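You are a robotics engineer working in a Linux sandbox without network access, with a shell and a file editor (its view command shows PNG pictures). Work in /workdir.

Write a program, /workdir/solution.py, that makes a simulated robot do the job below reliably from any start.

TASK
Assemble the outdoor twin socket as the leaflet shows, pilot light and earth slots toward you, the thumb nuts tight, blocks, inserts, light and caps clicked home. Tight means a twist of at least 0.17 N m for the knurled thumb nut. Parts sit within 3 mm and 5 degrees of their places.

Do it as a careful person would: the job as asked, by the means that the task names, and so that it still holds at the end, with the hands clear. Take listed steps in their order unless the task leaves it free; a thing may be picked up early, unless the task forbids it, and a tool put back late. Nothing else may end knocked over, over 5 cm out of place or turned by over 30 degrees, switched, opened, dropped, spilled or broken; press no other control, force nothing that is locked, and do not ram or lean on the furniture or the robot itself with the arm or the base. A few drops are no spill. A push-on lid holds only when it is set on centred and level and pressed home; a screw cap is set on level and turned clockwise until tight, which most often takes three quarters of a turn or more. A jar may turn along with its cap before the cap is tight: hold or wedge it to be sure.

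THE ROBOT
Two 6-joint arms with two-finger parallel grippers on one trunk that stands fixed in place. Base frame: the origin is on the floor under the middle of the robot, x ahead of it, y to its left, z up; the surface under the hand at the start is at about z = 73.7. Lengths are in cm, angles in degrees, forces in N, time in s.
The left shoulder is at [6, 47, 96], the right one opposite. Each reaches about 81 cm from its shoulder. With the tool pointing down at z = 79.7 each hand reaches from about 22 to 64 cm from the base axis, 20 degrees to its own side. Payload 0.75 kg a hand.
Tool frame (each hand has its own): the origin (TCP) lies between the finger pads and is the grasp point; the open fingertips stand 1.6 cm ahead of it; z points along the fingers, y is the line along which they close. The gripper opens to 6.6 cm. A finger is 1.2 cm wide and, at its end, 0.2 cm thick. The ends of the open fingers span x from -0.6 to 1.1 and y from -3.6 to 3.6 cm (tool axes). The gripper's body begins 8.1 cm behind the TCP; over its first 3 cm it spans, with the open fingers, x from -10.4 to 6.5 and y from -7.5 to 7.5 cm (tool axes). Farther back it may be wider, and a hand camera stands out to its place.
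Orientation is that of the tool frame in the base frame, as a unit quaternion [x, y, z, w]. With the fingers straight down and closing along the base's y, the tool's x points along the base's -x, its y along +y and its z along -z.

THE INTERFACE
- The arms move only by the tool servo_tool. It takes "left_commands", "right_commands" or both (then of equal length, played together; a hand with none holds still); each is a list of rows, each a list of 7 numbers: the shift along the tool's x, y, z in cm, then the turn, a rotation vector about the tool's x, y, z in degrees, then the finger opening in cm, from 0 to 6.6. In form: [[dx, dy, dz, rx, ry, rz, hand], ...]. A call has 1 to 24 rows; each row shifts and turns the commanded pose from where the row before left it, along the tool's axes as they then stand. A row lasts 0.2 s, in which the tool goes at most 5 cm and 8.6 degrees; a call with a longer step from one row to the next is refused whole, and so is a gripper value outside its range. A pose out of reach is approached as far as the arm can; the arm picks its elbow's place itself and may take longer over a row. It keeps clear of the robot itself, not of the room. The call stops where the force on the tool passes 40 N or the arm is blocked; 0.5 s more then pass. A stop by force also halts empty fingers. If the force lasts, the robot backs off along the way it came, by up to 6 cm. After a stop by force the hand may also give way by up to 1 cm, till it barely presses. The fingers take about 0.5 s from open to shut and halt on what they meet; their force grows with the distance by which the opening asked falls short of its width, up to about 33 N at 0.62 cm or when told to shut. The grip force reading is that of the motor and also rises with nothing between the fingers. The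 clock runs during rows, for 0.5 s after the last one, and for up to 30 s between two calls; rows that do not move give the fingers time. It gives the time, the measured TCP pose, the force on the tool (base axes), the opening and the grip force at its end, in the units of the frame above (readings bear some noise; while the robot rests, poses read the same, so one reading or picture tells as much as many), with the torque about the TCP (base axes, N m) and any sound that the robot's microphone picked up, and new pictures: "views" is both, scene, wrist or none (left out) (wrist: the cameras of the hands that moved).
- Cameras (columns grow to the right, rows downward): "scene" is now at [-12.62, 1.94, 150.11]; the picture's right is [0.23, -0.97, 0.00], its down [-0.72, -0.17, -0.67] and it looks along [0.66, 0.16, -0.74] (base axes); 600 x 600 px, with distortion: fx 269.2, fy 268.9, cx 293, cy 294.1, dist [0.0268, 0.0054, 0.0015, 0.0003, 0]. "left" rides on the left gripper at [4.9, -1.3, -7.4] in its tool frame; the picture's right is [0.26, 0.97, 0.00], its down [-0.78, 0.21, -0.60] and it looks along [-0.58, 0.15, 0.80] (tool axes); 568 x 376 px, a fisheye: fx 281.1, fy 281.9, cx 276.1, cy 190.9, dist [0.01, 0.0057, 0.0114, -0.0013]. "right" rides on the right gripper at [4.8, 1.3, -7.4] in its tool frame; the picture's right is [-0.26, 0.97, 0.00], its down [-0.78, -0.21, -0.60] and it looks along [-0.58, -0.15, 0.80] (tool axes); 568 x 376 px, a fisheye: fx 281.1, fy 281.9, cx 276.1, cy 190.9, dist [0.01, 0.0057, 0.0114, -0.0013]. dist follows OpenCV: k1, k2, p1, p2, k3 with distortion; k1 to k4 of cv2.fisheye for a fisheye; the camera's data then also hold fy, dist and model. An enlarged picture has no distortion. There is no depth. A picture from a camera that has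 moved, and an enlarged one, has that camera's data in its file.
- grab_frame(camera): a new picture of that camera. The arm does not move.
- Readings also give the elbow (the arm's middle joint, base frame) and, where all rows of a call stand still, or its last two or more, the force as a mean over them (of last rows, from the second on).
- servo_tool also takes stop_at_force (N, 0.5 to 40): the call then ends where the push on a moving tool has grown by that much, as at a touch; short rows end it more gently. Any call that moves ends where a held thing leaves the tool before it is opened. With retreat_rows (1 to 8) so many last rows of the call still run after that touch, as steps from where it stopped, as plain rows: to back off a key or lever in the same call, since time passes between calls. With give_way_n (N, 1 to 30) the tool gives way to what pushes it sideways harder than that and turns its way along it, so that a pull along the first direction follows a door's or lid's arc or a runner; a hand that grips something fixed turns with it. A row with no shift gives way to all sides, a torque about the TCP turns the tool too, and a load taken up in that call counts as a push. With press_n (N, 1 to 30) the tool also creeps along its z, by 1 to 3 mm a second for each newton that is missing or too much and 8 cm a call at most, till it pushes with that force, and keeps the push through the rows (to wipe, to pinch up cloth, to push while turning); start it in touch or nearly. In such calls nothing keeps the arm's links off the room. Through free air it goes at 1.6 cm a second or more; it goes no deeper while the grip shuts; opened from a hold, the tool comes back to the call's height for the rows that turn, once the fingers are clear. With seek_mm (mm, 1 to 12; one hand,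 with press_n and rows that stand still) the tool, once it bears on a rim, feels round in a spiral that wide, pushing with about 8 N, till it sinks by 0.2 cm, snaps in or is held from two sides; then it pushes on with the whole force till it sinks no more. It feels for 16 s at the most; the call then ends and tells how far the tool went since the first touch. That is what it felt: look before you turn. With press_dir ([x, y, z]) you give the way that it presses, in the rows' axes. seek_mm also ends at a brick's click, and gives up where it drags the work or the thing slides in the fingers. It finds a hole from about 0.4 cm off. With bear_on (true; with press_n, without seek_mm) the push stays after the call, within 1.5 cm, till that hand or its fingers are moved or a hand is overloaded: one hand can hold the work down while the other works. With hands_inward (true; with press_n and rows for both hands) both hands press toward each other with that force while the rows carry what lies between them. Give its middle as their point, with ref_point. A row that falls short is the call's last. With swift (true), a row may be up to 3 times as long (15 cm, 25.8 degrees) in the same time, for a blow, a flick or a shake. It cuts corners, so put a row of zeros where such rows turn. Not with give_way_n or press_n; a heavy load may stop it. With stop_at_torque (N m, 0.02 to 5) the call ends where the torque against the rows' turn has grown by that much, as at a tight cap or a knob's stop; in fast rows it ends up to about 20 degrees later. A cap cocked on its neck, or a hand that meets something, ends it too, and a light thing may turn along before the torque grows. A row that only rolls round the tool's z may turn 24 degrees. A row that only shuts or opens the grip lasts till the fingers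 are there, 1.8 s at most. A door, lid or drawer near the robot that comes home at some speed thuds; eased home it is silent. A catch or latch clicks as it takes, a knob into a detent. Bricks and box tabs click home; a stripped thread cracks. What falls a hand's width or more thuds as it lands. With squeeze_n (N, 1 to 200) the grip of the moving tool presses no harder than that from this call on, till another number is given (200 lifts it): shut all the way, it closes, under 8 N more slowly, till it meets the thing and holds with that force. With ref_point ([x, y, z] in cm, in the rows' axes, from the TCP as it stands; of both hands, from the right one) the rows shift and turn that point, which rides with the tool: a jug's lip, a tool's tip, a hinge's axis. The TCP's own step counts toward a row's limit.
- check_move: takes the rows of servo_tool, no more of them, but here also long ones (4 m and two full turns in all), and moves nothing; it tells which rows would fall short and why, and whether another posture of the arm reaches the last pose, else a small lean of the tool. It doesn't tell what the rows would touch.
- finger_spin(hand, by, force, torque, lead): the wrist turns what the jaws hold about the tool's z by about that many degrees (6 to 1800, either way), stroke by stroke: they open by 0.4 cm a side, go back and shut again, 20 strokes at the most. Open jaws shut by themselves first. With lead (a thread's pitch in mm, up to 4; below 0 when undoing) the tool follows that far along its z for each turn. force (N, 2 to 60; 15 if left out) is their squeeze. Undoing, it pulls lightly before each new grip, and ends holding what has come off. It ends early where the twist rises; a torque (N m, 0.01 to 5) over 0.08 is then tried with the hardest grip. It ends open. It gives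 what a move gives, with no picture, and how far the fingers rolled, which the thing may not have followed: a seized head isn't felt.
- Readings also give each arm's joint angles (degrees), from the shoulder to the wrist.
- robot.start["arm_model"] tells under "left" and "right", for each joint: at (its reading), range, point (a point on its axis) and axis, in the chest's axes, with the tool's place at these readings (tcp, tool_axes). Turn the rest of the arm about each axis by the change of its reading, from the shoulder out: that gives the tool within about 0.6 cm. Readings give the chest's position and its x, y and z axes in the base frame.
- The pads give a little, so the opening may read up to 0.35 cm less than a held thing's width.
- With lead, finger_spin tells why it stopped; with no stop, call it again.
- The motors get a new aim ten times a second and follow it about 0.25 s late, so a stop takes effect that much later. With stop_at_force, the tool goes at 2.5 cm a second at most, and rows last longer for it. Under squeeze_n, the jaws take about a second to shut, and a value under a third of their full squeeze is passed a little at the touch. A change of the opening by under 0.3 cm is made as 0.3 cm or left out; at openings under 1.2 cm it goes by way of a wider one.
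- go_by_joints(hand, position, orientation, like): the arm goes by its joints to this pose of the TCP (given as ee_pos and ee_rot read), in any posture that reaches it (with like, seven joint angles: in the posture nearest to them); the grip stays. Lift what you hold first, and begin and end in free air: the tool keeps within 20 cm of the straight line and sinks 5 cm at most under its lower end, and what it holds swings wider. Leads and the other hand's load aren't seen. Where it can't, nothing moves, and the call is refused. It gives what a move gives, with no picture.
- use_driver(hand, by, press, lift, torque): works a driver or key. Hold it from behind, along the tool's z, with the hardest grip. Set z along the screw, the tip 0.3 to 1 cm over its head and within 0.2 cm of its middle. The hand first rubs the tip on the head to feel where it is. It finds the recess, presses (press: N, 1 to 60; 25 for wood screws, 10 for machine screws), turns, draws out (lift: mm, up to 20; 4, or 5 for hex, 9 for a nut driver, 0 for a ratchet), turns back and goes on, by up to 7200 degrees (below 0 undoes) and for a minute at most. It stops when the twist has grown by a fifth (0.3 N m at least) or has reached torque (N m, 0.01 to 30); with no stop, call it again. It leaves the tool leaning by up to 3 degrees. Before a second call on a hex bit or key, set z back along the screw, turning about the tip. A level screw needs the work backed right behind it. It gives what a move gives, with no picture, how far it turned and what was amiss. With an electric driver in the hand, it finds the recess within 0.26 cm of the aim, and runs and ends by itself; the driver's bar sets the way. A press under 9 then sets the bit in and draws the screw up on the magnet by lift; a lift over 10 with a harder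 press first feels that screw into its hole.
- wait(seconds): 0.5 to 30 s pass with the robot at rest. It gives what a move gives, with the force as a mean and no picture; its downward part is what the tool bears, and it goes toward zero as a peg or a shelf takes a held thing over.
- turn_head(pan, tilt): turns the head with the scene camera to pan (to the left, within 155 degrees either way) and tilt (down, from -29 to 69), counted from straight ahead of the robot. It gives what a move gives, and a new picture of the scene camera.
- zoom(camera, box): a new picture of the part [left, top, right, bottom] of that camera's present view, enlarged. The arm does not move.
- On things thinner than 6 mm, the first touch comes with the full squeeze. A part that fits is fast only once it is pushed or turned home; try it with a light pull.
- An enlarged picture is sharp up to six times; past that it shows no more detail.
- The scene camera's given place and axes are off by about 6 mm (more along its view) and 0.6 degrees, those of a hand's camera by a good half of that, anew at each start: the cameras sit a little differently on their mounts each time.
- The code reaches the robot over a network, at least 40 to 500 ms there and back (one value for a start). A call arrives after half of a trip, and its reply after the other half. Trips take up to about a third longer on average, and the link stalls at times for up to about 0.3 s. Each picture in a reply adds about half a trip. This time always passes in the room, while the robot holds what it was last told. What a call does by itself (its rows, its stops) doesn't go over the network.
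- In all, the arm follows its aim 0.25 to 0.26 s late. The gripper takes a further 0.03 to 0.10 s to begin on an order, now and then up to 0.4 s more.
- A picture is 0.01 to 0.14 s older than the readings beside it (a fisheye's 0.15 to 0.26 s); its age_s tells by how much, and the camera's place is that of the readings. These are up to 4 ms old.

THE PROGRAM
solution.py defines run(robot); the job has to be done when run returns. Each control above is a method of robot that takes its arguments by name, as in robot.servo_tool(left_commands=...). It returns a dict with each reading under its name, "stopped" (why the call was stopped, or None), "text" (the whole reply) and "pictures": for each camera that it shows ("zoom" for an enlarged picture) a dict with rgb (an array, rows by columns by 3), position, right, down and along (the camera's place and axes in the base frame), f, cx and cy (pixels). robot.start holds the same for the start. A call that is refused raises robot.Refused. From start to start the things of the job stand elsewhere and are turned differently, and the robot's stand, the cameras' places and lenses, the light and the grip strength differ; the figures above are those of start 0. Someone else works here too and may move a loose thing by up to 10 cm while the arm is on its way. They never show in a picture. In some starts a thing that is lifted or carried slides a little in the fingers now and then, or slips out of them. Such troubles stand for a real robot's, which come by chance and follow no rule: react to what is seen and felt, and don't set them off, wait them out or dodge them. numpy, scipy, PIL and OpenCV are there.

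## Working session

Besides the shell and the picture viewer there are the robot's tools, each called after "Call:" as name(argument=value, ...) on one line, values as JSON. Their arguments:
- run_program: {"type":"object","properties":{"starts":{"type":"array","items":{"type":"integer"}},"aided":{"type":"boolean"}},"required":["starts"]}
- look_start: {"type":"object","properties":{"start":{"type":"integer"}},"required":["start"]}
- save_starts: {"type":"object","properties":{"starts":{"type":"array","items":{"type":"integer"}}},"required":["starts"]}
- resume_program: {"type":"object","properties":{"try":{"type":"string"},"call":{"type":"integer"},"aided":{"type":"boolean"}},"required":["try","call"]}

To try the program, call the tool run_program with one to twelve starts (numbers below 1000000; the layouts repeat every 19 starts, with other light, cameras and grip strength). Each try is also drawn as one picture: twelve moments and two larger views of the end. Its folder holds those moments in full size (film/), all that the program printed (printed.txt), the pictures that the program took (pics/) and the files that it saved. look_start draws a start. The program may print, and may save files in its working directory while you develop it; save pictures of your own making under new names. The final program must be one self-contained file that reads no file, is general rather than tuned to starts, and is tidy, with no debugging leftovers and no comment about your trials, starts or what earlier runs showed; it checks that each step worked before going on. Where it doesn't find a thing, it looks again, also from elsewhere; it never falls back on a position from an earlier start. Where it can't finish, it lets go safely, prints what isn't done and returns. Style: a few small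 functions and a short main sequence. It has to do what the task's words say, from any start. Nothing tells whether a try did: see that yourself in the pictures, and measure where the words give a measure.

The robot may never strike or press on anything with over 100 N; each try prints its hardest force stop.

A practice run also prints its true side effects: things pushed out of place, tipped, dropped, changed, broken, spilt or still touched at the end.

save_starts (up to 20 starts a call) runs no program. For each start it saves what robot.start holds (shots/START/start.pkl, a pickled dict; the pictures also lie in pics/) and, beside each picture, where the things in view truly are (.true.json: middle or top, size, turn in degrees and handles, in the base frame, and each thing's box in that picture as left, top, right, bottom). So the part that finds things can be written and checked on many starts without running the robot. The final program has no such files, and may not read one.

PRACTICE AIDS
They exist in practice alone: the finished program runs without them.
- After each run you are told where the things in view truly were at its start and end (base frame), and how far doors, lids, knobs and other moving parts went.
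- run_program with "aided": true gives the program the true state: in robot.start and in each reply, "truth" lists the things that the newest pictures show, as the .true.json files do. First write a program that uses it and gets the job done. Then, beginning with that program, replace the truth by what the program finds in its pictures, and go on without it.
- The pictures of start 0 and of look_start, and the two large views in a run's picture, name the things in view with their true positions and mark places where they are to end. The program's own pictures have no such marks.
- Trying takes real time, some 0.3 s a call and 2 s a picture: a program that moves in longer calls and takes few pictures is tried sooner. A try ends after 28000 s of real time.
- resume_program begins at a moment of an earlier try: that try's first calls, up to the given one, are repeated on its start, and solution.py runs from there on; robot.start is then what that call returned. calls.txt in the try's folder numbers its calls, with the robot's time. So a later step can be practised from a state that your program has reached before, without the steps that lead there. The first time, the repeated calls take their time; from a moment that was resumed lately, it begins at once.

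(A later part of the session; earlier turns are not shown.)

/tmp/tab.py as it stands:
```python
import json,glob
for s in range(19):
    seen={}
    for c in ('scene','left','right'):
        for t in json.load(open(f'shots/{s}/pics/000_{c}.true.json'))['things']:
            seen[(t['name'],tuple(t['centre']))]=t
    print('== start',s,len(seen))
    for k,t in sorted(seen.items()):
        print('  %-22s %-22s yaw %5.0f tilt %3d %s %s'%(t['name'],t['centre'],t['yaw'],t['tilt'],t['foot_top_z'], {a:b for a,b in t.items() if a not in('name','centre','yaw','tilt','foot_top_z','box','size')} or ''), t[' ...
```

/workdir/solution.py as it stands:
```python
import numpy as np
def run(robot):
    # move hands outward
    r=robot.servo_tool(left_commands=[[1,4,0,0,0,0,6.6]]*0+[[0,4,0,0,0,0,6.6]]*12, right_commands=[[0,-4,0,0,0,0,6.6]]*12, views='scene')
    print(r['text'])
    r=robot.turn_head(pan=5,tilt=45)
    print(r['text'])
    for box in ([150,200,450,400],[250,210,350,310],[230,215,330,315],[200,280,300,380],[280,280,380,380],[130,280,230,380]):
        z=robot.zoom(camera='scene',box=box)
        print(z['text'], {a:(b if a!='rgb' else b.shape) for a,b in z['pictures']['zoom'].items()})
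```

```bash
cd /workdir; ls -R runs/003_start1; cat runs/003_start1/calls.txt; python3 /tmp/tab.py | tail -n +151
```

```text
runs/003_start1:
calls.txt
film
film.png
pics
printed.txt
solution.py

runs/003_start1/film:
00_0s.png
01_0s.png
02_3s.png
03_3s.png
04_3s.png
05_3s.png
06_4s.png
07_4s.png
08_4s.png
09_4s.png
10_5s.png
11_5s.png

runs/003_start1/pics:
000_left.json
000_left.png
000_right.json
000_right.png
000_scene.json
000_scene.png
001_scene.json
001_scene.png
002_scene.json
002_scene.png
003_zoom.json
003_zoom.png
004_zoom.json
004_zoom.png
005_zoom.json
005_zoom.png
006_zoom.json
006_zoom.png
007_zoom.json
007_zoom.png
008_zoom.json
008_zoom.png
1 3.0 s servo_tool
2 4.2 s turn_head
3 4.4 s zoom
4 4.5 s zoom
5 4.6 s zoom
6 4.7 s zoom
7 4.9 s zoom
8 5.0 s zoom
  orange gasket          [37.1, 27.8, 76.5]     yaw   -87 tilt   0 [76.3, 76.8]  
  red pilot light        [43.9, -30.0, 75.9]    yaw   -15 tilt  90 [75.1, 76.7]  
  red terminal block     [34.0, -22.7, 75.9]    yaw   153 tilt  90 [75.1, 76.7]  
== start 9 16
  blue socket panel      [52.4, 29.9, 77.0]     yaw   -87 tilt   0 [76.0, 78.0]  
  blue terminal block    [35.3, -23.1, 75.6]    yaw   176 tilt  90 [74.8, 76.4]  
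  cream socket insert    [49.6, -14.0, 76.5]    yaw   -68 tilt   0 [74.8, 78.2]  
  cream socket insert    [64.1, -32.5, 75.5]    yaw    39 tilt   0 [73.8, 77.2]  
  green terminal block   [37.1, -13.4, 75.6]    yaw    91 tilt  90 [74.8, 76.4]  
  grey cable grommet     [33.9, 3.7, 76.3]      yaw   -15 tilt   0 [74.8, 77.9]  
  grey cable grommet     [44.7, 16.9, 76.3]     yaw    48 tilt   0 [74.8, 77.9]  
  grey weather cap       [34.4, 9.5, 76.1]      yaw   -87 tilt   0 [74.8, 77.3]  
  grey weather cap       [49.6, -31.9, 75.7]    yaw    12 tilt  14 [73.7, 77.8]  
  knurled thumb nut      [33.8, 17.5, 75.4]     yaw   110 tilt   0 [74.8, 76.1]  
  knurled thumb nut      [36.8, -6.4, 75.4]     yaw  -105 tilt   0 [74.8, 76.1]  
  knurled thumb nut      [40.6, -25.7, 75.4]    yaw   170 tilt   0 [74.8, 76.1]  
  knurled thumb nut      [45.7, -19.9, 75.4]    yaw   107 tilt   0 [74.8, 76.1]  
  orange gasket          [37.5, 29.2, 76.2]     yaw   -87 tilt   0 [76.0, 76.5]  
  red pilot light        [49.6, -19.4, 75.6]    yaw   -78 tilt  90 [74.8, 76.4]  
  red terminal block     [32.8, -27.1, 75.6]    yaw   -54 tilt  90 [74.8, 76.4]  
== start 10 16
  blue socket panel      [55.5, 31.8, 76.3]     yaw   -94 tilt   0 [75.3, 77.3]  
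  blue terminal block    [33.7, -13.7, 74.9]    yaw   132 tilt  90 [74.1, 75.7]  
  cream socket insert    [58.5, -14.8, 75.8]    yaw    60 tilt   0 [74.1, 77.5]  
  cream socket insert    [59.9, 2.8, 75.8]      yaw   143 tilt   0 [74.1, 77.5]  
  green terminal block   [29.7, -15.5, 74.9]    yaw   -89 tilt  90 [74.1, 75.7]  
  grey cable grommet     [39.9, -3.1, 75.6]     yaw    79 tilt   0 [74.1, 77.2]  
  grey cable grommet     [47.4, -30.4, 74.6]    yaw   170 tilt   0 [73.1, 76.2]  
  grey weather cap       [32.7, 16.4, 75.4]     yaw  -176 tilt   0 [74.1, 76.6]  
  grey weather cap       [33.3, 2.1, 75.4]      yaw  -114 tilt   0 [74.1, 76.6]  
  knurled thumb nut      [35.7, 8.6, 74.7]      yaw   123 tilt   0 [74.1, 75.4]  
  knurled thumb nut      [46.6, -22.7, 74.7]    yaw   -94 tilt   0 [74.1, 75.4]  
  knurled thumb nut      [46.9, -17.7, 74.7]    yaw   -94 tilt   0 [74.1, 75.4]  
  knurled thumb nut      [57.7, -22.5, 74.7]    yaw   123 tilt   0 [74.1, 75.4]  
  orange gasket          [40.5, 32.9, 75.5]     yaw   -94 tilt   0 [75.3, 75.8]  
  red pilot light        [41.8, -25.8, 74.9]    yaw   -98 tilt  90 [74.1, 75.7]  
  red terminal block     [28.3, -21.1, 74.9]    yaw   115 tilt  90 [74.1, 75.7]  
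== start 11 16
  blue socket panel      [58.4, 27.9, 78.1]     yaw   -92 tilt   0 [77.1, 79.1]  
  blue terminal block    [34.1, -22.7, 76.7]    yaw   -83 tilt  90 [75.9, 77.5]  
  cream socket insert    [45.7, -12.8, 77.6]    yaw  -175 tilt   0 [75.9, 79.3]  
  cream socket insert    [67.7, -33.0, 76.6]    yaw    50 tilt   0 [74.9, 78.3]  
  green terminal block   [34.7, -13.8, 76.7]    yaw    84 tilt  90 [75.9, 77.5]  
  grey cable grommet     [37.0, -10.2, 77.4]    yaw    73 tilt   0 [75.9, 79.0]  
  grey cable grommet     [65.3, 12.6, 77.4]     yaw  -127 tilt   0 [75.9, 79.0]  
  grey weather cap       [38.5, 15.7, 77.2]     yaw    92 tilt   0 [75.9, 78.5]  
  grey weather cap       [59.5, -27.7, 77.2]    yaw   -92 tilt   0 [75.9, 78.5]  
  knurled thumb nut      [43.7, -34.3, 75.6]    yaw   143 tilt   0 [74.9, 76.2]  
  knurled thumb nut      [49.9, -21.2, 76.6]    yaw    47 tilt   0 [75.9, 77.2]  
  knurled thumb nut      [51.0, -26.9, 76.6]    yaw   -92 tilt   0 [75.9, 77.2]  
  knurled thumb nut      [66.3, -16.0, 75.6]    yaw    84 tilt   0 [74.9, 76.2]  
  orange gasket          [43.4, 28.5, 77.4]     yaw   -92 tilt   0 [77.1, 77.6]  
  red pilot light        [45.3, -29.5, 76.7]    yaw    71 tilt  90 [75.9, 77.5]  
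  red terminal block     [37.9, -18.3, 77.1]    yaw   -92 tilt   0 [75.9, 78.3]  
== start 12 16
  blue socket panel      [51.4, 28.1, 77.6]     yaw   -88 tilt   0 [76.6, 78.6]  
  blue terminal block    [31.4, -13.3, 76.2]    yaw   101 tilt  90 [75.4, 77.0]  
  cream socket insert    [58.1, 1.0, 77.1]      yaw    56 tilt   0 [75.4, 78.8]  
  cream socket insert    [64.2, -31.3, 76.1]    yaw   176 tilt   0 [74.4, 77.8]  
  green terminal block   [34.6, -13.5, 76.6]    yaw   -88 tilt   0 [75.4, 77.8]  
  grey cable grommet     [52.7, -9.7, 76.9]     yaw   -25 tilt   0 [75.4, 78.5]  
  grey cable grommet     [62.8, -5.9, 76.5]     yaw   111 tilt  22 [74.4, 78.5]  
  grey weather cap       [34.4, 9.8, 76.7]      yaw  -137 tilt   0 [75.4, 78.0]  
  grey weather cap       [57.6, -21.3, 76.7]    yaw   141 tilt   0 [75.4, 78.0]  
  knurled thumb nut      [43.6, -11.2, 76.1]    yaw   171 tilt   0 [75.4, 76.7]  
  knurled thumb nut      [44.4, -30.1, 76.1]    yaw    22 tilt   0 [75.4, 76.7]  
  knurled thumb nut      [46.3, -22.9, 76.1]    yaw   156 tilt   0 [75.4, 76.7]  
  knurled thumb nut      [59.3, 8.4, 76.1]      yaw   -74 tilt   0 [75.4, 76.7]  
  orange gasket          [36.4, 27.6, 76.9]     yaw   -88 tilt   0 [76.6, 77.1]  
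  red pilot light        [40.1, -22.4, 76.2]    yaw  -112 tilt  90 [75.4, 77.0]  
  red terminal block     [34.6, -30.3, 76.2]    yaw   101 tilt  90 [75.4, 77.0]  
== start 13 16
  blue socket panel      [53.0, 25.6, 77.8]     yaw   -86 tilt   0 [76.8, 78.8]  
  blue terminal block    [37.6, -33.3, 76.4]    yaw   117 tilt  90 [75.6, 77.2]  
  cream socket insert    [62.6, -1.1, 77.3]     yaw   -40 tilt   0 [75.6, 79.0]  
  cream socket insert    [62.8, -15.4, 77.3]    yaw  -101 tilt   0 [75.6, 79.0]  
  green terminal block   [37.1, -19.2, 76.4]    yaw  -108 tilt  90 [75.6, 77.2]  
  grey cable grommet     [43.7, -12.9, 77.1]    yaw   111 tilt   0 [75.6, 78.7]  
  grey cable grommet     [49.4, -14.9, 77.1]    yaw   155 tilt   0 [75.6, 78.7]  
  grey weather cap       [37.8, -4.4, 76.9]     yaw    48 tilt   0 [75.6, 78.2]  
  grey weather cap       [62.8, -28.1, 76.9]    yaw   -86 tilt   0 [75.6, 78.2]  
  knurled thumb nut      [46.9, -33.6, 76.3]    yaw   123 tilt   0 [75.6, 76.9]  
  knurled thumb nut      [51.7, -27.9, 76.3]    yaw   -89 tilt   0 [75.6, 76.9]  
  knurled thumb nut      [52.7, -41.3, 75.3]    yaw   121 tilt   0 [74.6, 75.9]  
  knurled thumb nut      [60.5, 5.0, 76.3]      yaw   -80 tilt   0 [75.6, 76.9]  
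  orange gasket          [38.0, 24.6, 77.1]     yaw   -86 tilt   0 [76.8, 77.3]  
  red pilot light        [44.2, -25.7, 76.4]    yaw   172 tilt  90 [75.6, 77.2]  
  red terminal block     [35.4, -23.5, 76.4]    yaw   -63 tilt  90 [75.6, 77.2]  
== start 14 16
  blue socket panel      [54.2, 27.3, 76.7]     yaw   -89 tilt   0 [75.7, 77.7]  
  blue terminal block    [32.1, -19.3, 75.3]    yaw   159 tilt  90 [74.5, 76.1]  
  cream socket insert    [41.5, -36.0, 75.2]    yaw   163 tilt   0 [73.5, 76.9]  
  cream socket insert    [59.1, -5.8, 76.2]     yaw   156 tilt   0 [74.5, 77.9]  
  green terminal block   [31.9, -30.9, 75.3]    yaw   134 tilt  90 [74.5, 76.1]  
  grey cable grommet     [31.9, -10.2, 76.0]    yaw   131 tilt   0 [74.5, 77.6]  
  grey cable grommet     [62.8, -17.5, 76.0]    yaw   146 tilt   0 [74.5, 77.6]  
  grey weather cap       [56.3, -21.3, 75.8]    yaw   157 tilt   0 [74.5, 77.0]  
  grey weather cap       [62.2, 7.4, 75.8]      yaw  -162 tilt   0 [74.5, 77.0]  
  knurled thumb nut      [34.3, -1.7, 75.1]     yaw  -147 tilt   0 [74.5, 75.8]  
  knurled thumb nut      [44.3, -23.3, 75.1]    yaw   106 tilt   0 [74.5, 75.8]  
  knurled thumb nut      [48.3, -25.6, 75.1]    yaw   164 tilt   0 [74.5, 75.8]  
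  knurled thumb nut      [62.7, -29.0, 75.1]    yaw   -94 tilt   0 [74.5, 75.8]  
  orange gasket          [39.2, 27.0, 75.9]     yaw   -89 tilt   0 [75.7, 76.2]  
  red pilot light        [42.8, -29.6, 75.3]    yaw   -29 tilt  90 [74.5, 76.1]  
  red terminal block     [37.2, -18.2, 75.3]    yaw    55 tilt  90 [74.5, 76.1]  
== start 15 16
  blue socket panel      [57.2, 23.3, 77.7]     yaw   -97 tilt   0 [76.7, 78.7]  
  blue terminal block    [32.3, -21.2, 76.3]    yaw  -147 tilt  90 [75.5, 77.1]  
  cream socket insert    [41.7, -37.4, 76.6]    yaw  -115 tilt  21 [74.2, 79.0]  
  cream socket insert    [54.2, -20.9, 77.2]    yaw   127 tilt   0 [75.5, 78.9]  
  green terminal block   [29.1, -15.7, 76.3]    yaw    39 tilt  90 [75.5, 77.1]  
  grey cable grommet     [41.5, -20.7, 77.0]    yaw   -61 tilt   0 [75.5, 78.6]  
  grey cable grommet     [62.5, -18.9, 76.0]    yaw  -161 tilt   0 [74.5, 77.6]  
  grey weather cap       [37.8, 2.9, 76.8]      yaw    65 tilt   0 [75.5, 78.0]  
  grey weather cap       [54.1, -32.2, 76.8]    yaw   -97 tilt   0 [75.5, 78.0]  
  knurled thumb nut      [29.9, -9.9, 76.1]     yaw   139 tilt   0 [75.5, 76.8]  
  knurled thumb nut      [36.2, -33.2, 76.1]    yaw   124 tilt   0 [75.5, 76.8]  
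  knurled thumb nut      [45.7, -30.7, 76.1]    yaw   -97 tilt   0 [75.5, 76.8]  
  knurled thumb nut      [57.6, -9.5, 76.1]     yaw   -62 tilt   0 [75.5, 76.8]  
  orange gasket          [42.3, 25.1, 76.9]     yaw   -97 tilt   0 [76.7, 77.2]  
  red pilot light        [42.2, -30.5, 76.3]    yaw    44 tilt  90 [75.5, 77.1]  
  red terminal block     [28.0, -30.7, 76.3]    yaw    50 tilt  90 [75.5, 77.1]  
== start 16 16
  blue socket panel      [52.9, 27.8, 77.4]     yaw   -88 tilt   0 [76.4, 78.4]  
  blue terminal block    [35.6, -29.4, 76.0]    yaw   129 tilt  90 [75.2, 76.8]  
  cream socket insert    [40.0, -36.3, 75.9]    yaw   134 tilt   0 [74.2, 77.6]  
  cream socket insert    [58.8, 5.8, 76.9]      yaw   -85 tilt   0 [75.2, 78.6]  
  green terminal block   [32.1, -18.4, 76.0]    yaw   110 tilt  90 [75.2, 76.8]  
  grey cable grommet     [34.8, -4.0, 76.7]     yaw    47 tilt   0 [75.2, 78.3]  
  grey cable grommet     [43.9, -18.1, 76.7]    yaw   -76 tilt   0 [75.2, 78.3]  
  grey weather cap       [36.7, 11.0, 76.5]     yaw   -15 tilt   0 [75.2, 77.7]  
  grey weather cap       [59.1, -3.7, 76.5]     yaw     6 tilt   0 [75.2, 77.7]  
  knurled thumb nut      [40.9, -26.8, 75.8]    yaw   106 tilt   0 [75.2, 76.5]  
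  knurled thumb nut      [47.5, -9.5, 75.8]     yaw   -56 tilt   0 [75.2, 76.5]  
  knurled thumb nut      [48.0, -28.5, 75.8]    yaw   -65 tilt   0 [75.2, 76.5]  
  knurled thumb nut      [61.4, -20.4, 75.8]    yaw   122 tilt   0 [75.2, 76.5]  
  orange gasket          [37.9, 27.3, 76.6]     yaw   -88 tilt   0 [76.4, 76.9]  
  red pilot light        [45.6, -22.6, 76.0]    yaw   -86 tilt  90 [75.2, 76.8]  
  red terminal block     [32.0, -13.0, 76.0]    yaw   -91 tilt  90 [75.2, 76.8]  
== start 17 16
  blue socket panel      [51.5, 25.7, 77.9]     yaw   -87 tilt   0 [76.9, 78.9]  
  blue terminal block    [36.5, -31.1, 76.5]    yaw    59 tilt  90 [75.7, 77.3]  
  cream socket insert    [51.0, -38.8, 76.4]    yaw   -49 tilt   0 [74.7, 78.1]  
  cream socket insert    [58.4, 4.6, 77.4]      yaw   -96 tilt   0 [75.7, 79.1]  
  green terminal block   [35.3, -16.3, 76.9]    yaw   -87 tilt   0 [75.7, 78.1]  
  grey cable grommet     [31.5, -11.0, 77.2]    yaw    42 tilt   0 [75.7, 78.8]  
  grey cable grommet     [55.8, -13.3, 77.2]    yaw  -147 tilt   0 [75.7, 78.8]  
  grey weather cap       [31.6, -4.9, 77.0]     yaw    91 tilt   0 [75.7, 78.2]  
  grey weather cap       [63.1, -32.2, 76.7]    yaw  -173 tilt  15 [74.4, 78.9]  
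  knurled thumb nut      [38.8, -37.8, 75.3]    yaw   -79 tilt   0 [74.7, 76.0]  
  knurled thumb nut      [43.9, -23.8, 76.3]    yaw  -103 tilt   0 [75.7, 77.0]  
  knurled thumb nut      [47.4, -31.9, 76.3]    yaw    41 tilt   0 [75.7, 77.0]  
  knurled thumb nut      [68.2, -22.6, 75.3]    yaw    90 tilt   0 [74.7, 76.0]  
  orange gasket          [36.6, 24.9, 77.1]     yaw   -87 tilt   0 [76.9, 77.4]  
  red pilot light        [43.2, -32.0, 76.5]    yaw    69 tilt  90 [75.7, 77.3]  
  red terminal block     [33.1, -21.6, 76.5]    yaw   -27 tilt  90 [75.7, 77.3]  
== start 18 16
  blue socket panel      [55.9, 26.8, 76.6]     yaw   -92 tilt   0 [75.6, 77.6]  
  blue terminal block    [36.0, -28.0, 75.2]    yaw    81 tilt  90 [74.4, 76.0]  
  cream socket insert    [55.3, -25.6, 76.1]    yaw  -172 tilt   0 [74.4, 77.8]  
  cream socket insert    [62.6, -17.9, 76.1]    yaw   167 tilt   0 [74.4, 77.8]  
  green terminal block   [31.2, -16.4, 75.2]    yaw   169 tilt  90 [74.4, 76.0]  
  grey cable grommet     [40.9, -37.0, 75.0]    yaw    67 tilt   0 [73.4, 76.5]  
  grey cable grommet     [62.1, -4.2, 75.9]     yaw    76 tilt   0 [74.4, 77.5]  
  grey weather cap       [37.5, 7.5, 75.7]      yaw   -75 tilt   0 [74.4, 77.0]  
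  grey weather cap       [39.0, -11.3, 75.7]    yaw  -107 tilt   0 [74.4, 77.0]  
  knurled thumb nut      [31.2, -2.7, 75.1]     yaw   -94 tilt   0 [74.4, 75.7]  
  knurled thumb nut      [48.3, -31.4, 75.1]    yaw    41 tilt   0 [74.4, 75.7]  
  knurled thumb nut      [49.2, -26.7, 75.1]    yaw  -179 tilt   0 [74.4, 75.7]  
  knurled thumb nut      [61.6, -27.8, 75.1]    yaw   -89 tilt   0 [74.4, 75.7]  
  orange gasket          [40.9, 27.2, 75.9]     yaw   -92 tilt   0 [75.6, 76.1]  
  red pilot light        [45.5, -21.5, 75.2]    yaw   -11 tilt  90 [74.4, 76.0]  
  red terminal block     [35.2, -21.5, 75.2]    yaw   -59 tilt  90 [74.4, 76.0]  
```

View /workdir/runs/003_start1/pics/003_zoom.png

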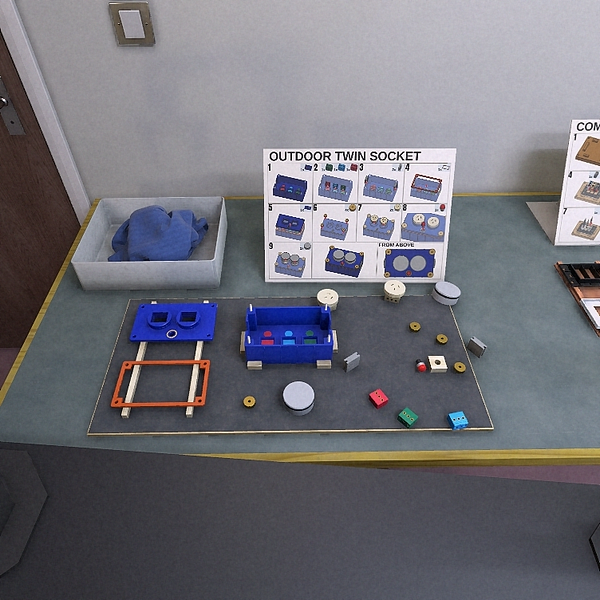

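View /workdir/runs/003_start1/pics/004_zoom.png

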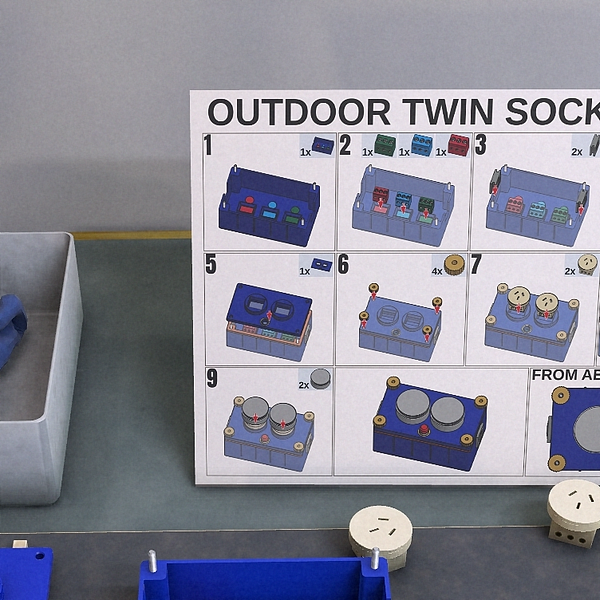

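View /workdir/runs/003_start1/pics/006_zoom.png

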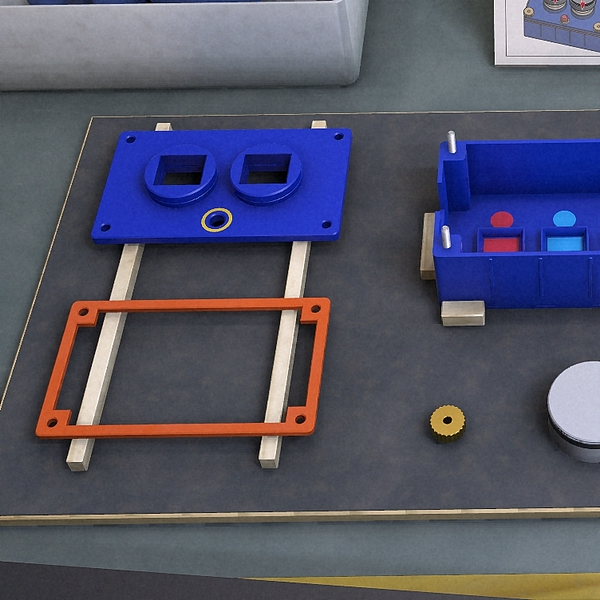

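View /workdir/runs/003_start1/pics/007_zoom.png

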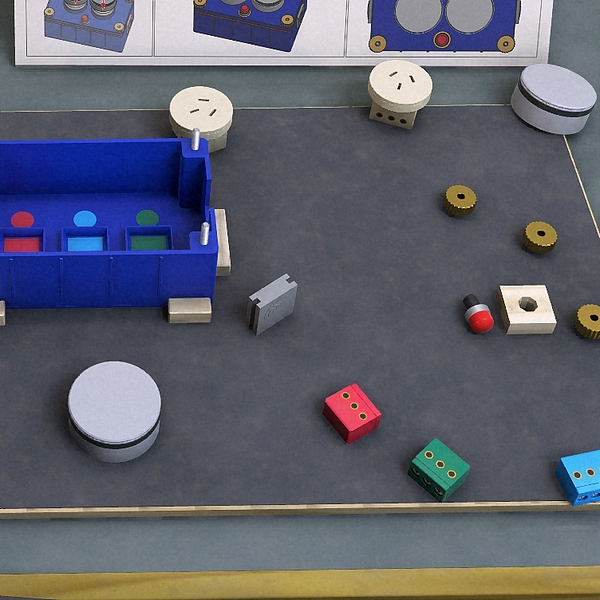

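View /workdir/runs/003_start1/film.png

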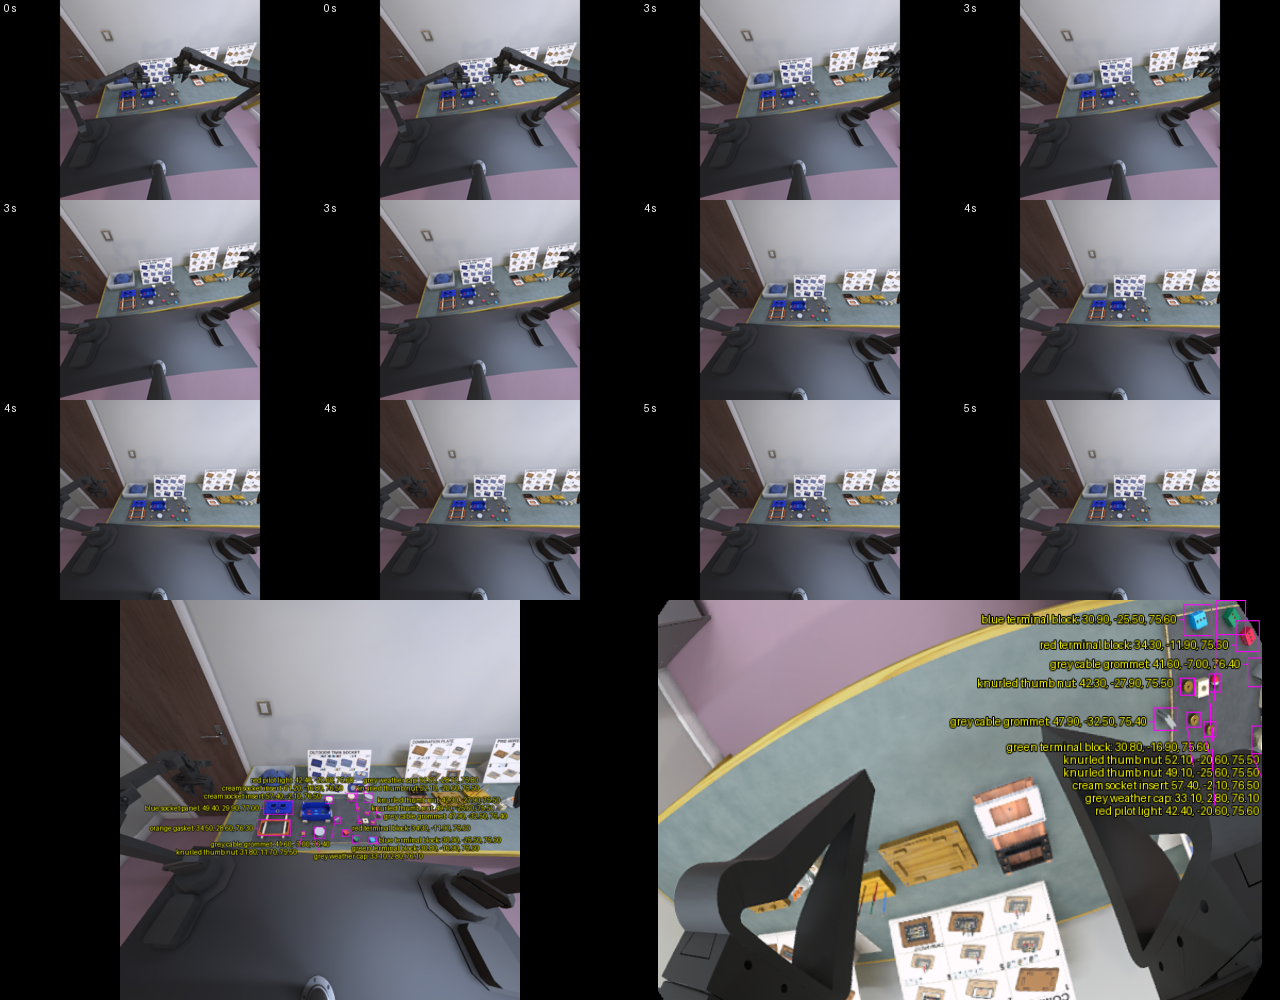

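```bash
mkdir -p /workdir/dev; cd /workdir; cat > dev/lib0.py <<'E'
import numpy as np, time, os
from scipy.spatial.transform import Rotation as Rot
DOWN=np.diag([-1.,1,-1])
def Rz(a): return Rot.from_euler('z',a,degrees=True).as_matrix()
def Ry(a): return Rot.from_euler('y',a,degrees=True).as_matrix()
def Rx(a): return Rot.from_euler('x',a,degrees=True).as_matrix()
class Arm:
    def __init__(s,robot,side):
        s.robot=robot; s.side=side; s.read(robot.start); s.cp=s.p.copy(); s.cR=s.R.copy(); s.open=6.6
    def read(s,r):
        s.r=r; s.p=np.array(r[s.side+'_ee_pos']); s.R=Rot.from_quat(r[s.side+'_ee_rot']).as_matrix()
        s.f=np.array(r[s.side+'_force']); s.w=r[s.side+'_width']
    def move(s,p=None,R=None,open=None,step=3.,turn=8.,hold=0,**kw):
        p=s.cp if p is None else np.array(p,float); R=s.cR if R is None else R
        if open is not None: s.open=open
        rv=Rot.from_matrix(s.cR.T@R).as_rotvec()
        n=int(max(1,np.ceil(np.linalg.norm(p-s.cp)/step),np.ceil(np.degrees(np.linalg.norm(rv))/turn)))
        rows=[]; d=(p-s.cp)/n
        for i in range(n):
            Ri=s.cR@Rot.from_rotvec(rv*i/n).as_matrix()
            rows.append([*map(float,Ri.T@d),*map(float,np.degrees(rv)/n),s.open])
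        rows+=[[0,0,0,0,0,0,s.open]]*hold
        for i in range(0,len(rows),24):
            k=dict(kw)
            if i+24<len(rows): k.pop('views',None)
            r=s.robot.servo_tool(**{s.side+'_commands':rows[i:i+24]},**k)
            s.read(r)
            if r['stopped']: print('STOP',r['stopped']); break
        s.cp=p.copy(); s.cR=R.copy()
        return r
    def show(s,tag=''):
        print(tag,s.side,'t',s.r['time'],'p',s.p.round(2),'err',(s.p-s.cp).round(2),'rerr',np.degrees(Rot.from_matrix(s.R@s.cR.T).as_rotvec()).round(2),'f',s.f,'tq',s.r[s.side+'_ft_torque'],'w',s.w,'q',s.r[s.side+'_joint angles'])
E
cat > dev/e1.py <<'E'
def run(robot):
    print(os.getcwd(), os.listdir('.'))
    L=Arm(robot,'left'); R=Arm(robot,'right')
    R.move([30,-45,105],DOWN); R.show()
    L.move([45,3,98],Rz(-15)@Ry(-25)@DOWN,views='both'); L.show()
    print(L.r['text'])
    for box in ([130,50,430,330],[150,80,290,220],[270,80,410,220],[150,160,290,300],[270,160,410,300]):
        t=time.time()
        z=robot.zoom(camera='left',box=box)
        print(time.time()-t,z['text'], {a:(b if a!='rgb' else b.shape) for a,b in z['pictures']['zoom'].items()})
    L.move([40,6,92],Rz(-15)@Ry(15)@DOWN,views='both'); L.show()
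    z=robot.zoom(camera='left',box=[100,0,468,376])
    L.move([46,30,88],Rz(-15)@Ry(15)@DOWN,views='both'); L.show()
    z=robot.zoom(camera='left',box=[100,0,468,376])
    L.move([30,45,105],DOWN)
    R.move([30,-14,85],DOWN,views='wrist'); R.show()
    z=robot.zoom(camera='right',box=[180,30,380,230])
    R.move([41,-22,85],DOWN,views='wrist'); R.show()
    z=robot.zoom(camera='right',box=[180,30,380,230])
    print(z.keys())
E
cat dev/lib0.py dev/e1.py > solution.py
```

```text
(no output)
```

Call:
run_program(starts=[1], aided=true)

```text
start 1: the program ran to its end; ended at 17 s after 16 calls; force stops 0; side effects: none; picture: runs/004_start1/film.png
truly, at the start (base frame, cm): orange gasket middle [34.5, 28.6, 76.3], turned -85.0 degrees; blue socket panel middle [49.4, 29.9, 77.0], turned -85.0 degrees; grey cable grommet middle [47.9, -32.5, 75.4], turned 129.0 degrees; grey cable grommet middle [41.6, -7.0, 76.4], turned -140.0 degrees; red terminal block middle [34.3, -11.9, 75.6], turned 35.0 degrees; blue terminal block middle [30.9, -25.5, 75.6], turned -74.0 degrees; green terminal block middle [30.8, -16.9, 75.6], turned -134.0 degrees; knurled thumb nut middle [31.8, 11.7, 75.5], turned -11.0 degrees; knurled thumb nut middle [52.1, -20.6, 75.5], turned 87.0 degrees; knurled thumb nut middle [49.1, -25.6, 75.5], turned -21.0 degrees; knurled thumb nut middle [42.3, -27.9, 75.5], turned 132.0 degrees; cream socket insert middle [57.4, -2.1, 76.5], turned -152.0 degrees; grey weather cap middle [62.6, -28.7, 75.8], turned -13.0 degrees; cream socket insert middle [61.2, -16.8, 76.5], turned -108.0 degrees; grey weather cap middle [33.1, 2.8, 76.1], turned -37.0 degrees; red pilot light middle [42.4, -20.6, 75.6], turned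 -157.0 degrees
truly, at the end (base frame, cm): orange gasket middle [34.5, 28.6, 76.3], turned -85.0 degrees; blue socket panel middle [49.4, 29.9, 77.0], turned -85.0 degrees; grey cable grommet middle [47.9, -32.5, 75.4], turned 129.0 degrees; grey cable grommet middle [41.6, -7.0, 76.4], turned -140.0 degrees; red terminal block middle [34.3, -11.9, 75.6], turned 35.0 degrees; blue terminal block middle [30.9, -25.5, 75.6], turned -74.0 degrees; green terminal block middle [30.8, -16.9, 75.6], turned -134.0 degrees; knurled thumb nut middle [31.8, 11.7, 75.5], turned -11.0 degrees; knurled thumb nut middle [52.1, -20.6, 75.5], turned 87.0 degrees; knurled thumb nut middle [49.1, -25.6, 75.5], turned -21.0 degrees; knurled thumb nut middle [42.3, -27.9, 75.5], turned 132.0 degrees; cream socket insert middle [57.4, -2.1, 76.5], turned -152.0 degrees; grey weather cap middle [62.6, -28.7, 75.8], turned -13.0 degrees; cream socket insert middle [61.2, -16.8, 76.5], turned -108.0 degrees; grey weather cap middle [33.1, 2.8, 76.1], turned -37.0 degrees; red pilot light middle [42.4, -20.6, 75.6], turned -157.0 degrees
96.0]
chest axes: [[1.0, 0.0, 0.0], [0.0, 1.0, 0.0], [0.0, 0.0, 1.0]]
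head pan, tilt: [-5.4, 54.2]
0.6358301639556885 1.56 times; it has an f, cx and cy of its own {'position': array([ 37.05,   3.87, 102.6 ]), 'right': array([ 0.0218,  0.9946, -0.1016]), 'down': array([0.4976, 0.0774, 0.8639]), 'along': array([ 0.8672, -0.0693, -0.4933]), 'f': 439.0, 'cx': 274.7, 'cy': 285.9, 'age_s': 0.159, 'rgb': (568, 568, 3)}
0.541609525680542 3.61 times; it has an f, cx and cy of its own {'position': array([ 37.06,   3.87, 102.6 ]), 'right': array([ 0.0218,  0.9946, -0.1016]), 'down': array([0.4973, 0.0774, 0.864 ]), 'along': array([ 0.8673, -0.0694, -0.493 ]), 'f': 1014.3, 'cx': 514.8, 'cy': 453.3, 'age_s': 0.155, 'rgb': (568, 568, 3)}
0.5966577529907227 3.56 times; it has an f, cx and cy of its own {'position': array([ 37.06,   3.87, 102.6 ]), 'right': array([ 0.0219,  0.9946, -0.1016]), 'down': array([0.4973, 0.0774, 0.8641]), 'along': array([ 0.8673, -0.0694, -0.493 ]), 'f': 1001.4, 'cx': 22.8, 'cy': 453.0, 'age_s': 0.161, 'rgb': (568, 568, 3)}
0.603571891784668 3.62 times; it has an f, cx and cy of its own {'position': array([ 37.08,   3.85, 102.63]), 'right': array([ 0.0223,  0.9944, -0.1033]), 'down': array([0.4963, 0.0787, 0.8645]), 'along': array([ 0.8679, -0.0705, -0.4918]), 'f': 1016.7, 'cx': 515.1, 'cy': 121.6, 'age_s': 0.181, 'rgb': (568, 568, 3)}
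0.7172331809997559 3.57 times; it has an f, cx and cy of its own {'position': array([ 37.09,   3.86, 102.66]), 'right': array([ 0.0232,  0.9942, -0.1047]), 'down': array([0.4955, 0.0796, 0.8649]), 'along': array([ 0.8683, -0.072 , -0.4908]), 'f': 1003.0, 'cx': 22.8, 'cy': 122.0, 'age_s': 0.154, 'rgb': (568, 568, 3)}
 left t 6.3 p [39.88  5.9  92.28] err [-0.12 -0.1   0.28] rerr [-0.12 -0.28  0.3 ] f [-5.6  5.8 -1.3] tq [0.02, -0.04, 0.05] w 6.59 q [47.5, 53.0, 0.0, 32.5, 8.3, 106.8, 34.3]
 left t 9.0 p [45.99 29.72 87.22] err [-0.01 -0.28 -0.78] rerr [-0.3   1.04  0.22] f [ 4.3 -1.6 -0.4] tq [0.0, 0.04, 0.02] w 6.59 q [22.2, 32.8, 0.0, 79.8, 2.6, 83.1, 6.6]
 right t 15.0 p [ 29.86 -14.31  85.08] err [-0.14 -0.31  0.08] rerr [-0.23  0.    0.  ] f [-1.4 -3.   0.9] tq [0.02, 0.04, 0.04] w 6.59 q [53.9, 20.1, 0.0, 104.7, -0.1, 55.5, 54.0]
 right t 16.8 p [ 40.76 -22.06  85.02] err [-0.24 -0.06  0.02] rerr [ 0.    0.   -0.11] f [-2.8 -1.8  0.4] tq [0.03, -0.06, -0.02] w 6.59 q [35.6, 23.6, 0.0, 98.9, 0.1, 57.6, 35.6]
dict_keys(['stopped', 'text', '2.42 times; it has an f, cx and cy of its own', 'truth', 'pictures'])
```

```bash
cd /workdir; head -8 runs/004_start1/printed.txt; ls runs/004_start1/pics/*.png; cat > dev/mont.py <<'E'
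import sys,cv2,numpy as np
def mont(files,out,cols=2,rot=False,size=None):
    ims=[cv2.imread(f) if isinstance(f,str) else f for f in files]
    if rot: ims=[cv2.rotate(i,cv2.ROTATE_180) for i in ims]
    if size: ims=[cv2.resize(i,None,fx=size/max(i.shape[:2]),fy=size/max(i.shape[:2]),interpolation=cv2.INTER_AREA) for i in ims]
    h=max(i.shape[0] for i in ims); w=max(i.shape[1] for i in ims)
    rows=(len(ims)+cols-1)//cols
    M=np.zeros((rows*h,cols*w,3),np.uint8)
    for k,i in enumerate(ims):
        i=i.copy()
        if isinstance(files[k],str): cv2.putText(i,files[k].split('/')[-1][:-4],(3,12),0,0.45,(0,255,255),1)
        M[k//cols*h:k//cols*h+i.shape[0],k%cols*w:k%cols*w+i.shape[1]]=i
    cv2.imwrite(out,M)
if __name__=='__main__':
    import argparse
    a=argparse.ArgumentParser(); a.add_argument('f',nargs='+'); a.add_argument('-o',default='/tmp/m.png'); a.add_argument('-c',type=int,default=2); a.add_argument('-r',action='store_true'); a.add_argument('-s',type=int)
    a=a.parse_args(); mont(a.f,a.o,a.c,a.r,a.s)
E
cd runs/004_start1/pics; python3 /workdir/dev/mont.py -r $(ls *zoom.png | head -5 | tail -4)
```

```text
/workdir/runs/004_start1 ['.link', 'solution.py', 'printed.txt', 'pics']
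 right t 2.4 p [ 30.05 -44.81 104.81] err [ 0.05  0.19 -0.19] rerr [0.34 0.23 0.  ] f [3.4 0.8 1.7] tq [-0.03, 0.01, -0.03] w 6.59 q [4.9, -22.1, 0.0, 114.5, 0.4, 87.8, 4.8]
 left t 4.0 p [44.63  3.28 98.  ] err [-0.37  0.28  0.  ] rerr [0.47 0.85 0.13] f [-4.   5.6 -1.1] tq [-0.02, 0.06, 0.05] w 6.59 q [53.6, 34.3, 0.0, 58.0, -16.0, 69.4, 42.0]
time: 4.0
left_ee_pos: [44.63, 3.28, 98.0]
left_ee_rot: [0.127, 0.97, -0.025, 0.207]
left_force: [-4.0, 5.6, -1.1]
left_ft_torque: [-0.02, 0.06, 0.05]
runs/004_start1/pics/000_left.png
runs/004_start1/pics/000_right.png
runs/004_start1/pics/000_scene.png
runs/004_start1/pics/002_left.png
runs/004_start1/pics/002_scene.png
runs/004_start1/pics/003_zoom.png
runs/004_start1/pics/004_zoom.png
runs/004_start1/pics/005_zoom.png
runs/004_start1/pics/006_zoom.png
runs/004_start1/pics/007_zoom.png
runs/004_start1/pics/008_left.png
runs/004_start1/pics/008_scene.png
runs/004_start1/pics/009_zoom.png
runs/004_start1/pics/010_left.png
runs/004_start1/pics/010_scene.png
runs/004_start1/pics/011_zoom.png
runs/004_start1/pics/013_right.png
runs/004_start1/pics/015_zoom.png
runs/004_start1/pics/016_right.png
runs/004_start1/pics/017_zoom.png
```

View /tmp/m.png

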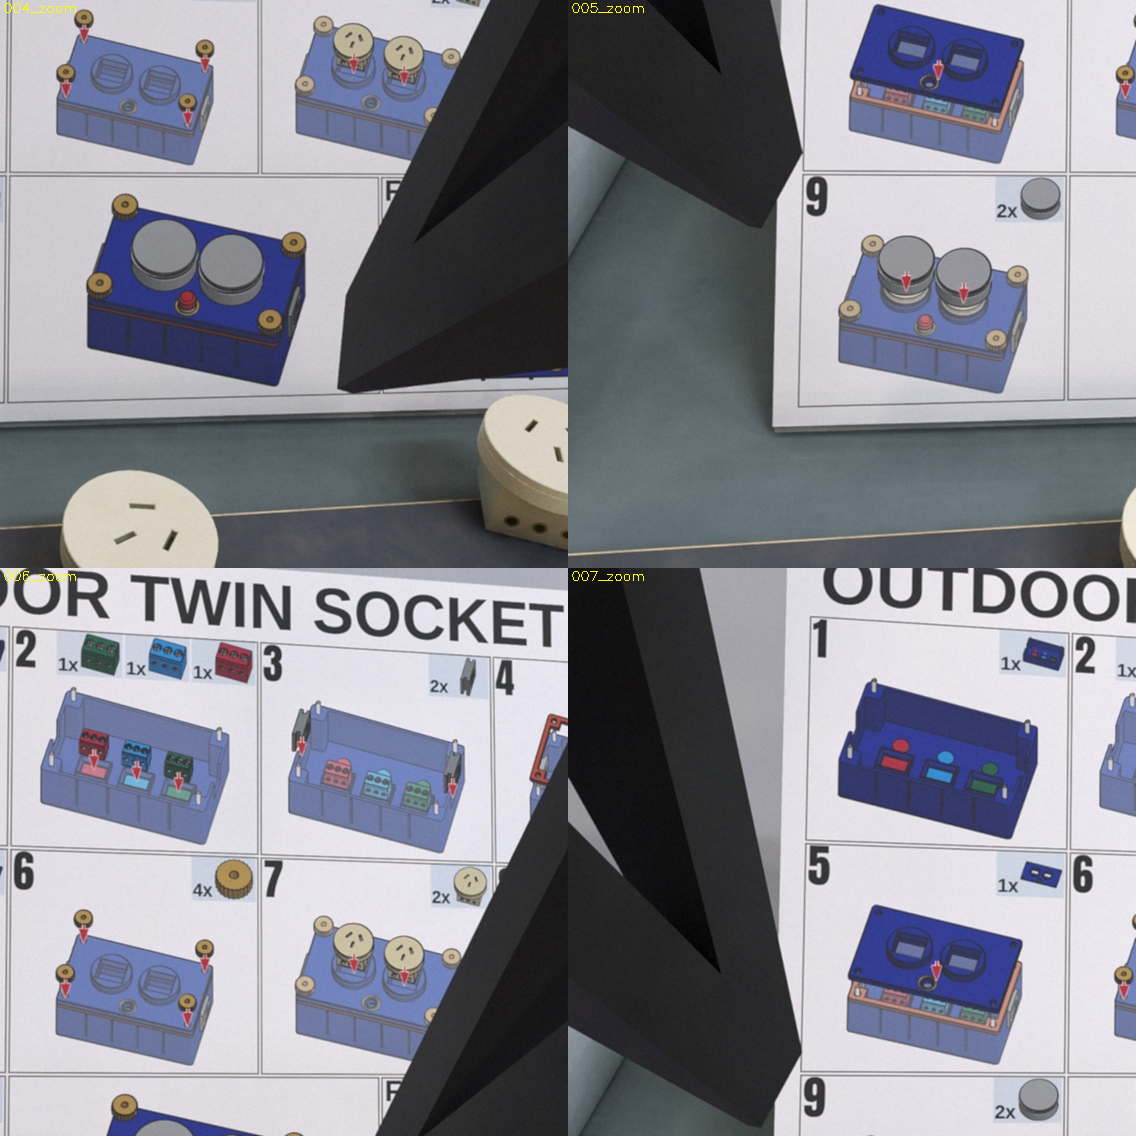

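```bash
cd /workdir/runs/004_start1/pics; python3 /workdir/dev/mont.py -r 009_zoom.png 011_zoom.png 015_zoom.png 017_zoom.png;  python3 /workdir/dev/mont.py -r 008_left.png 010_left.png 013_right.png 016_right.png -o /tmp/m2.png; ls; cat 017_zoom.json
```

```text
000_left.json
000_left.png
000_right.json
000_right.png
000_scene.json
000_scene.png
002_left.json
002_left.png
002_scene.json
002_scene.png
003_zoom.json
003_zoom.png
004_zoom.json
004_zoom.png
005_zoom.json
005_zoom.png
006_zoom.json
006_zoom.png
007_zoom.json
007_zoom.png
008_left.json
008_left.png
008_scene.json
008_scene.png
009_zoom.json
009_zoom.png
010_left.json
010_left.png
010_scene.json
010_scene.png
011_zoom.json
011_zoom.png
013_right.json
013_right.png
015_zoom.json
015_zoom.png
016_right.json
016_right.png
017_zoom.json
017_zoom.png
{"position": [36.08, -20.69, 92.39], "right": [0.257, 0.9664, 0.0005], "down": [0.7755, -0.2065, 0.5967], "along": [0.5767, -0.1529, -0.8025], "f": 680.0, "cx": 271.6, "cy": 462.8, "age_s": 0.229}
```

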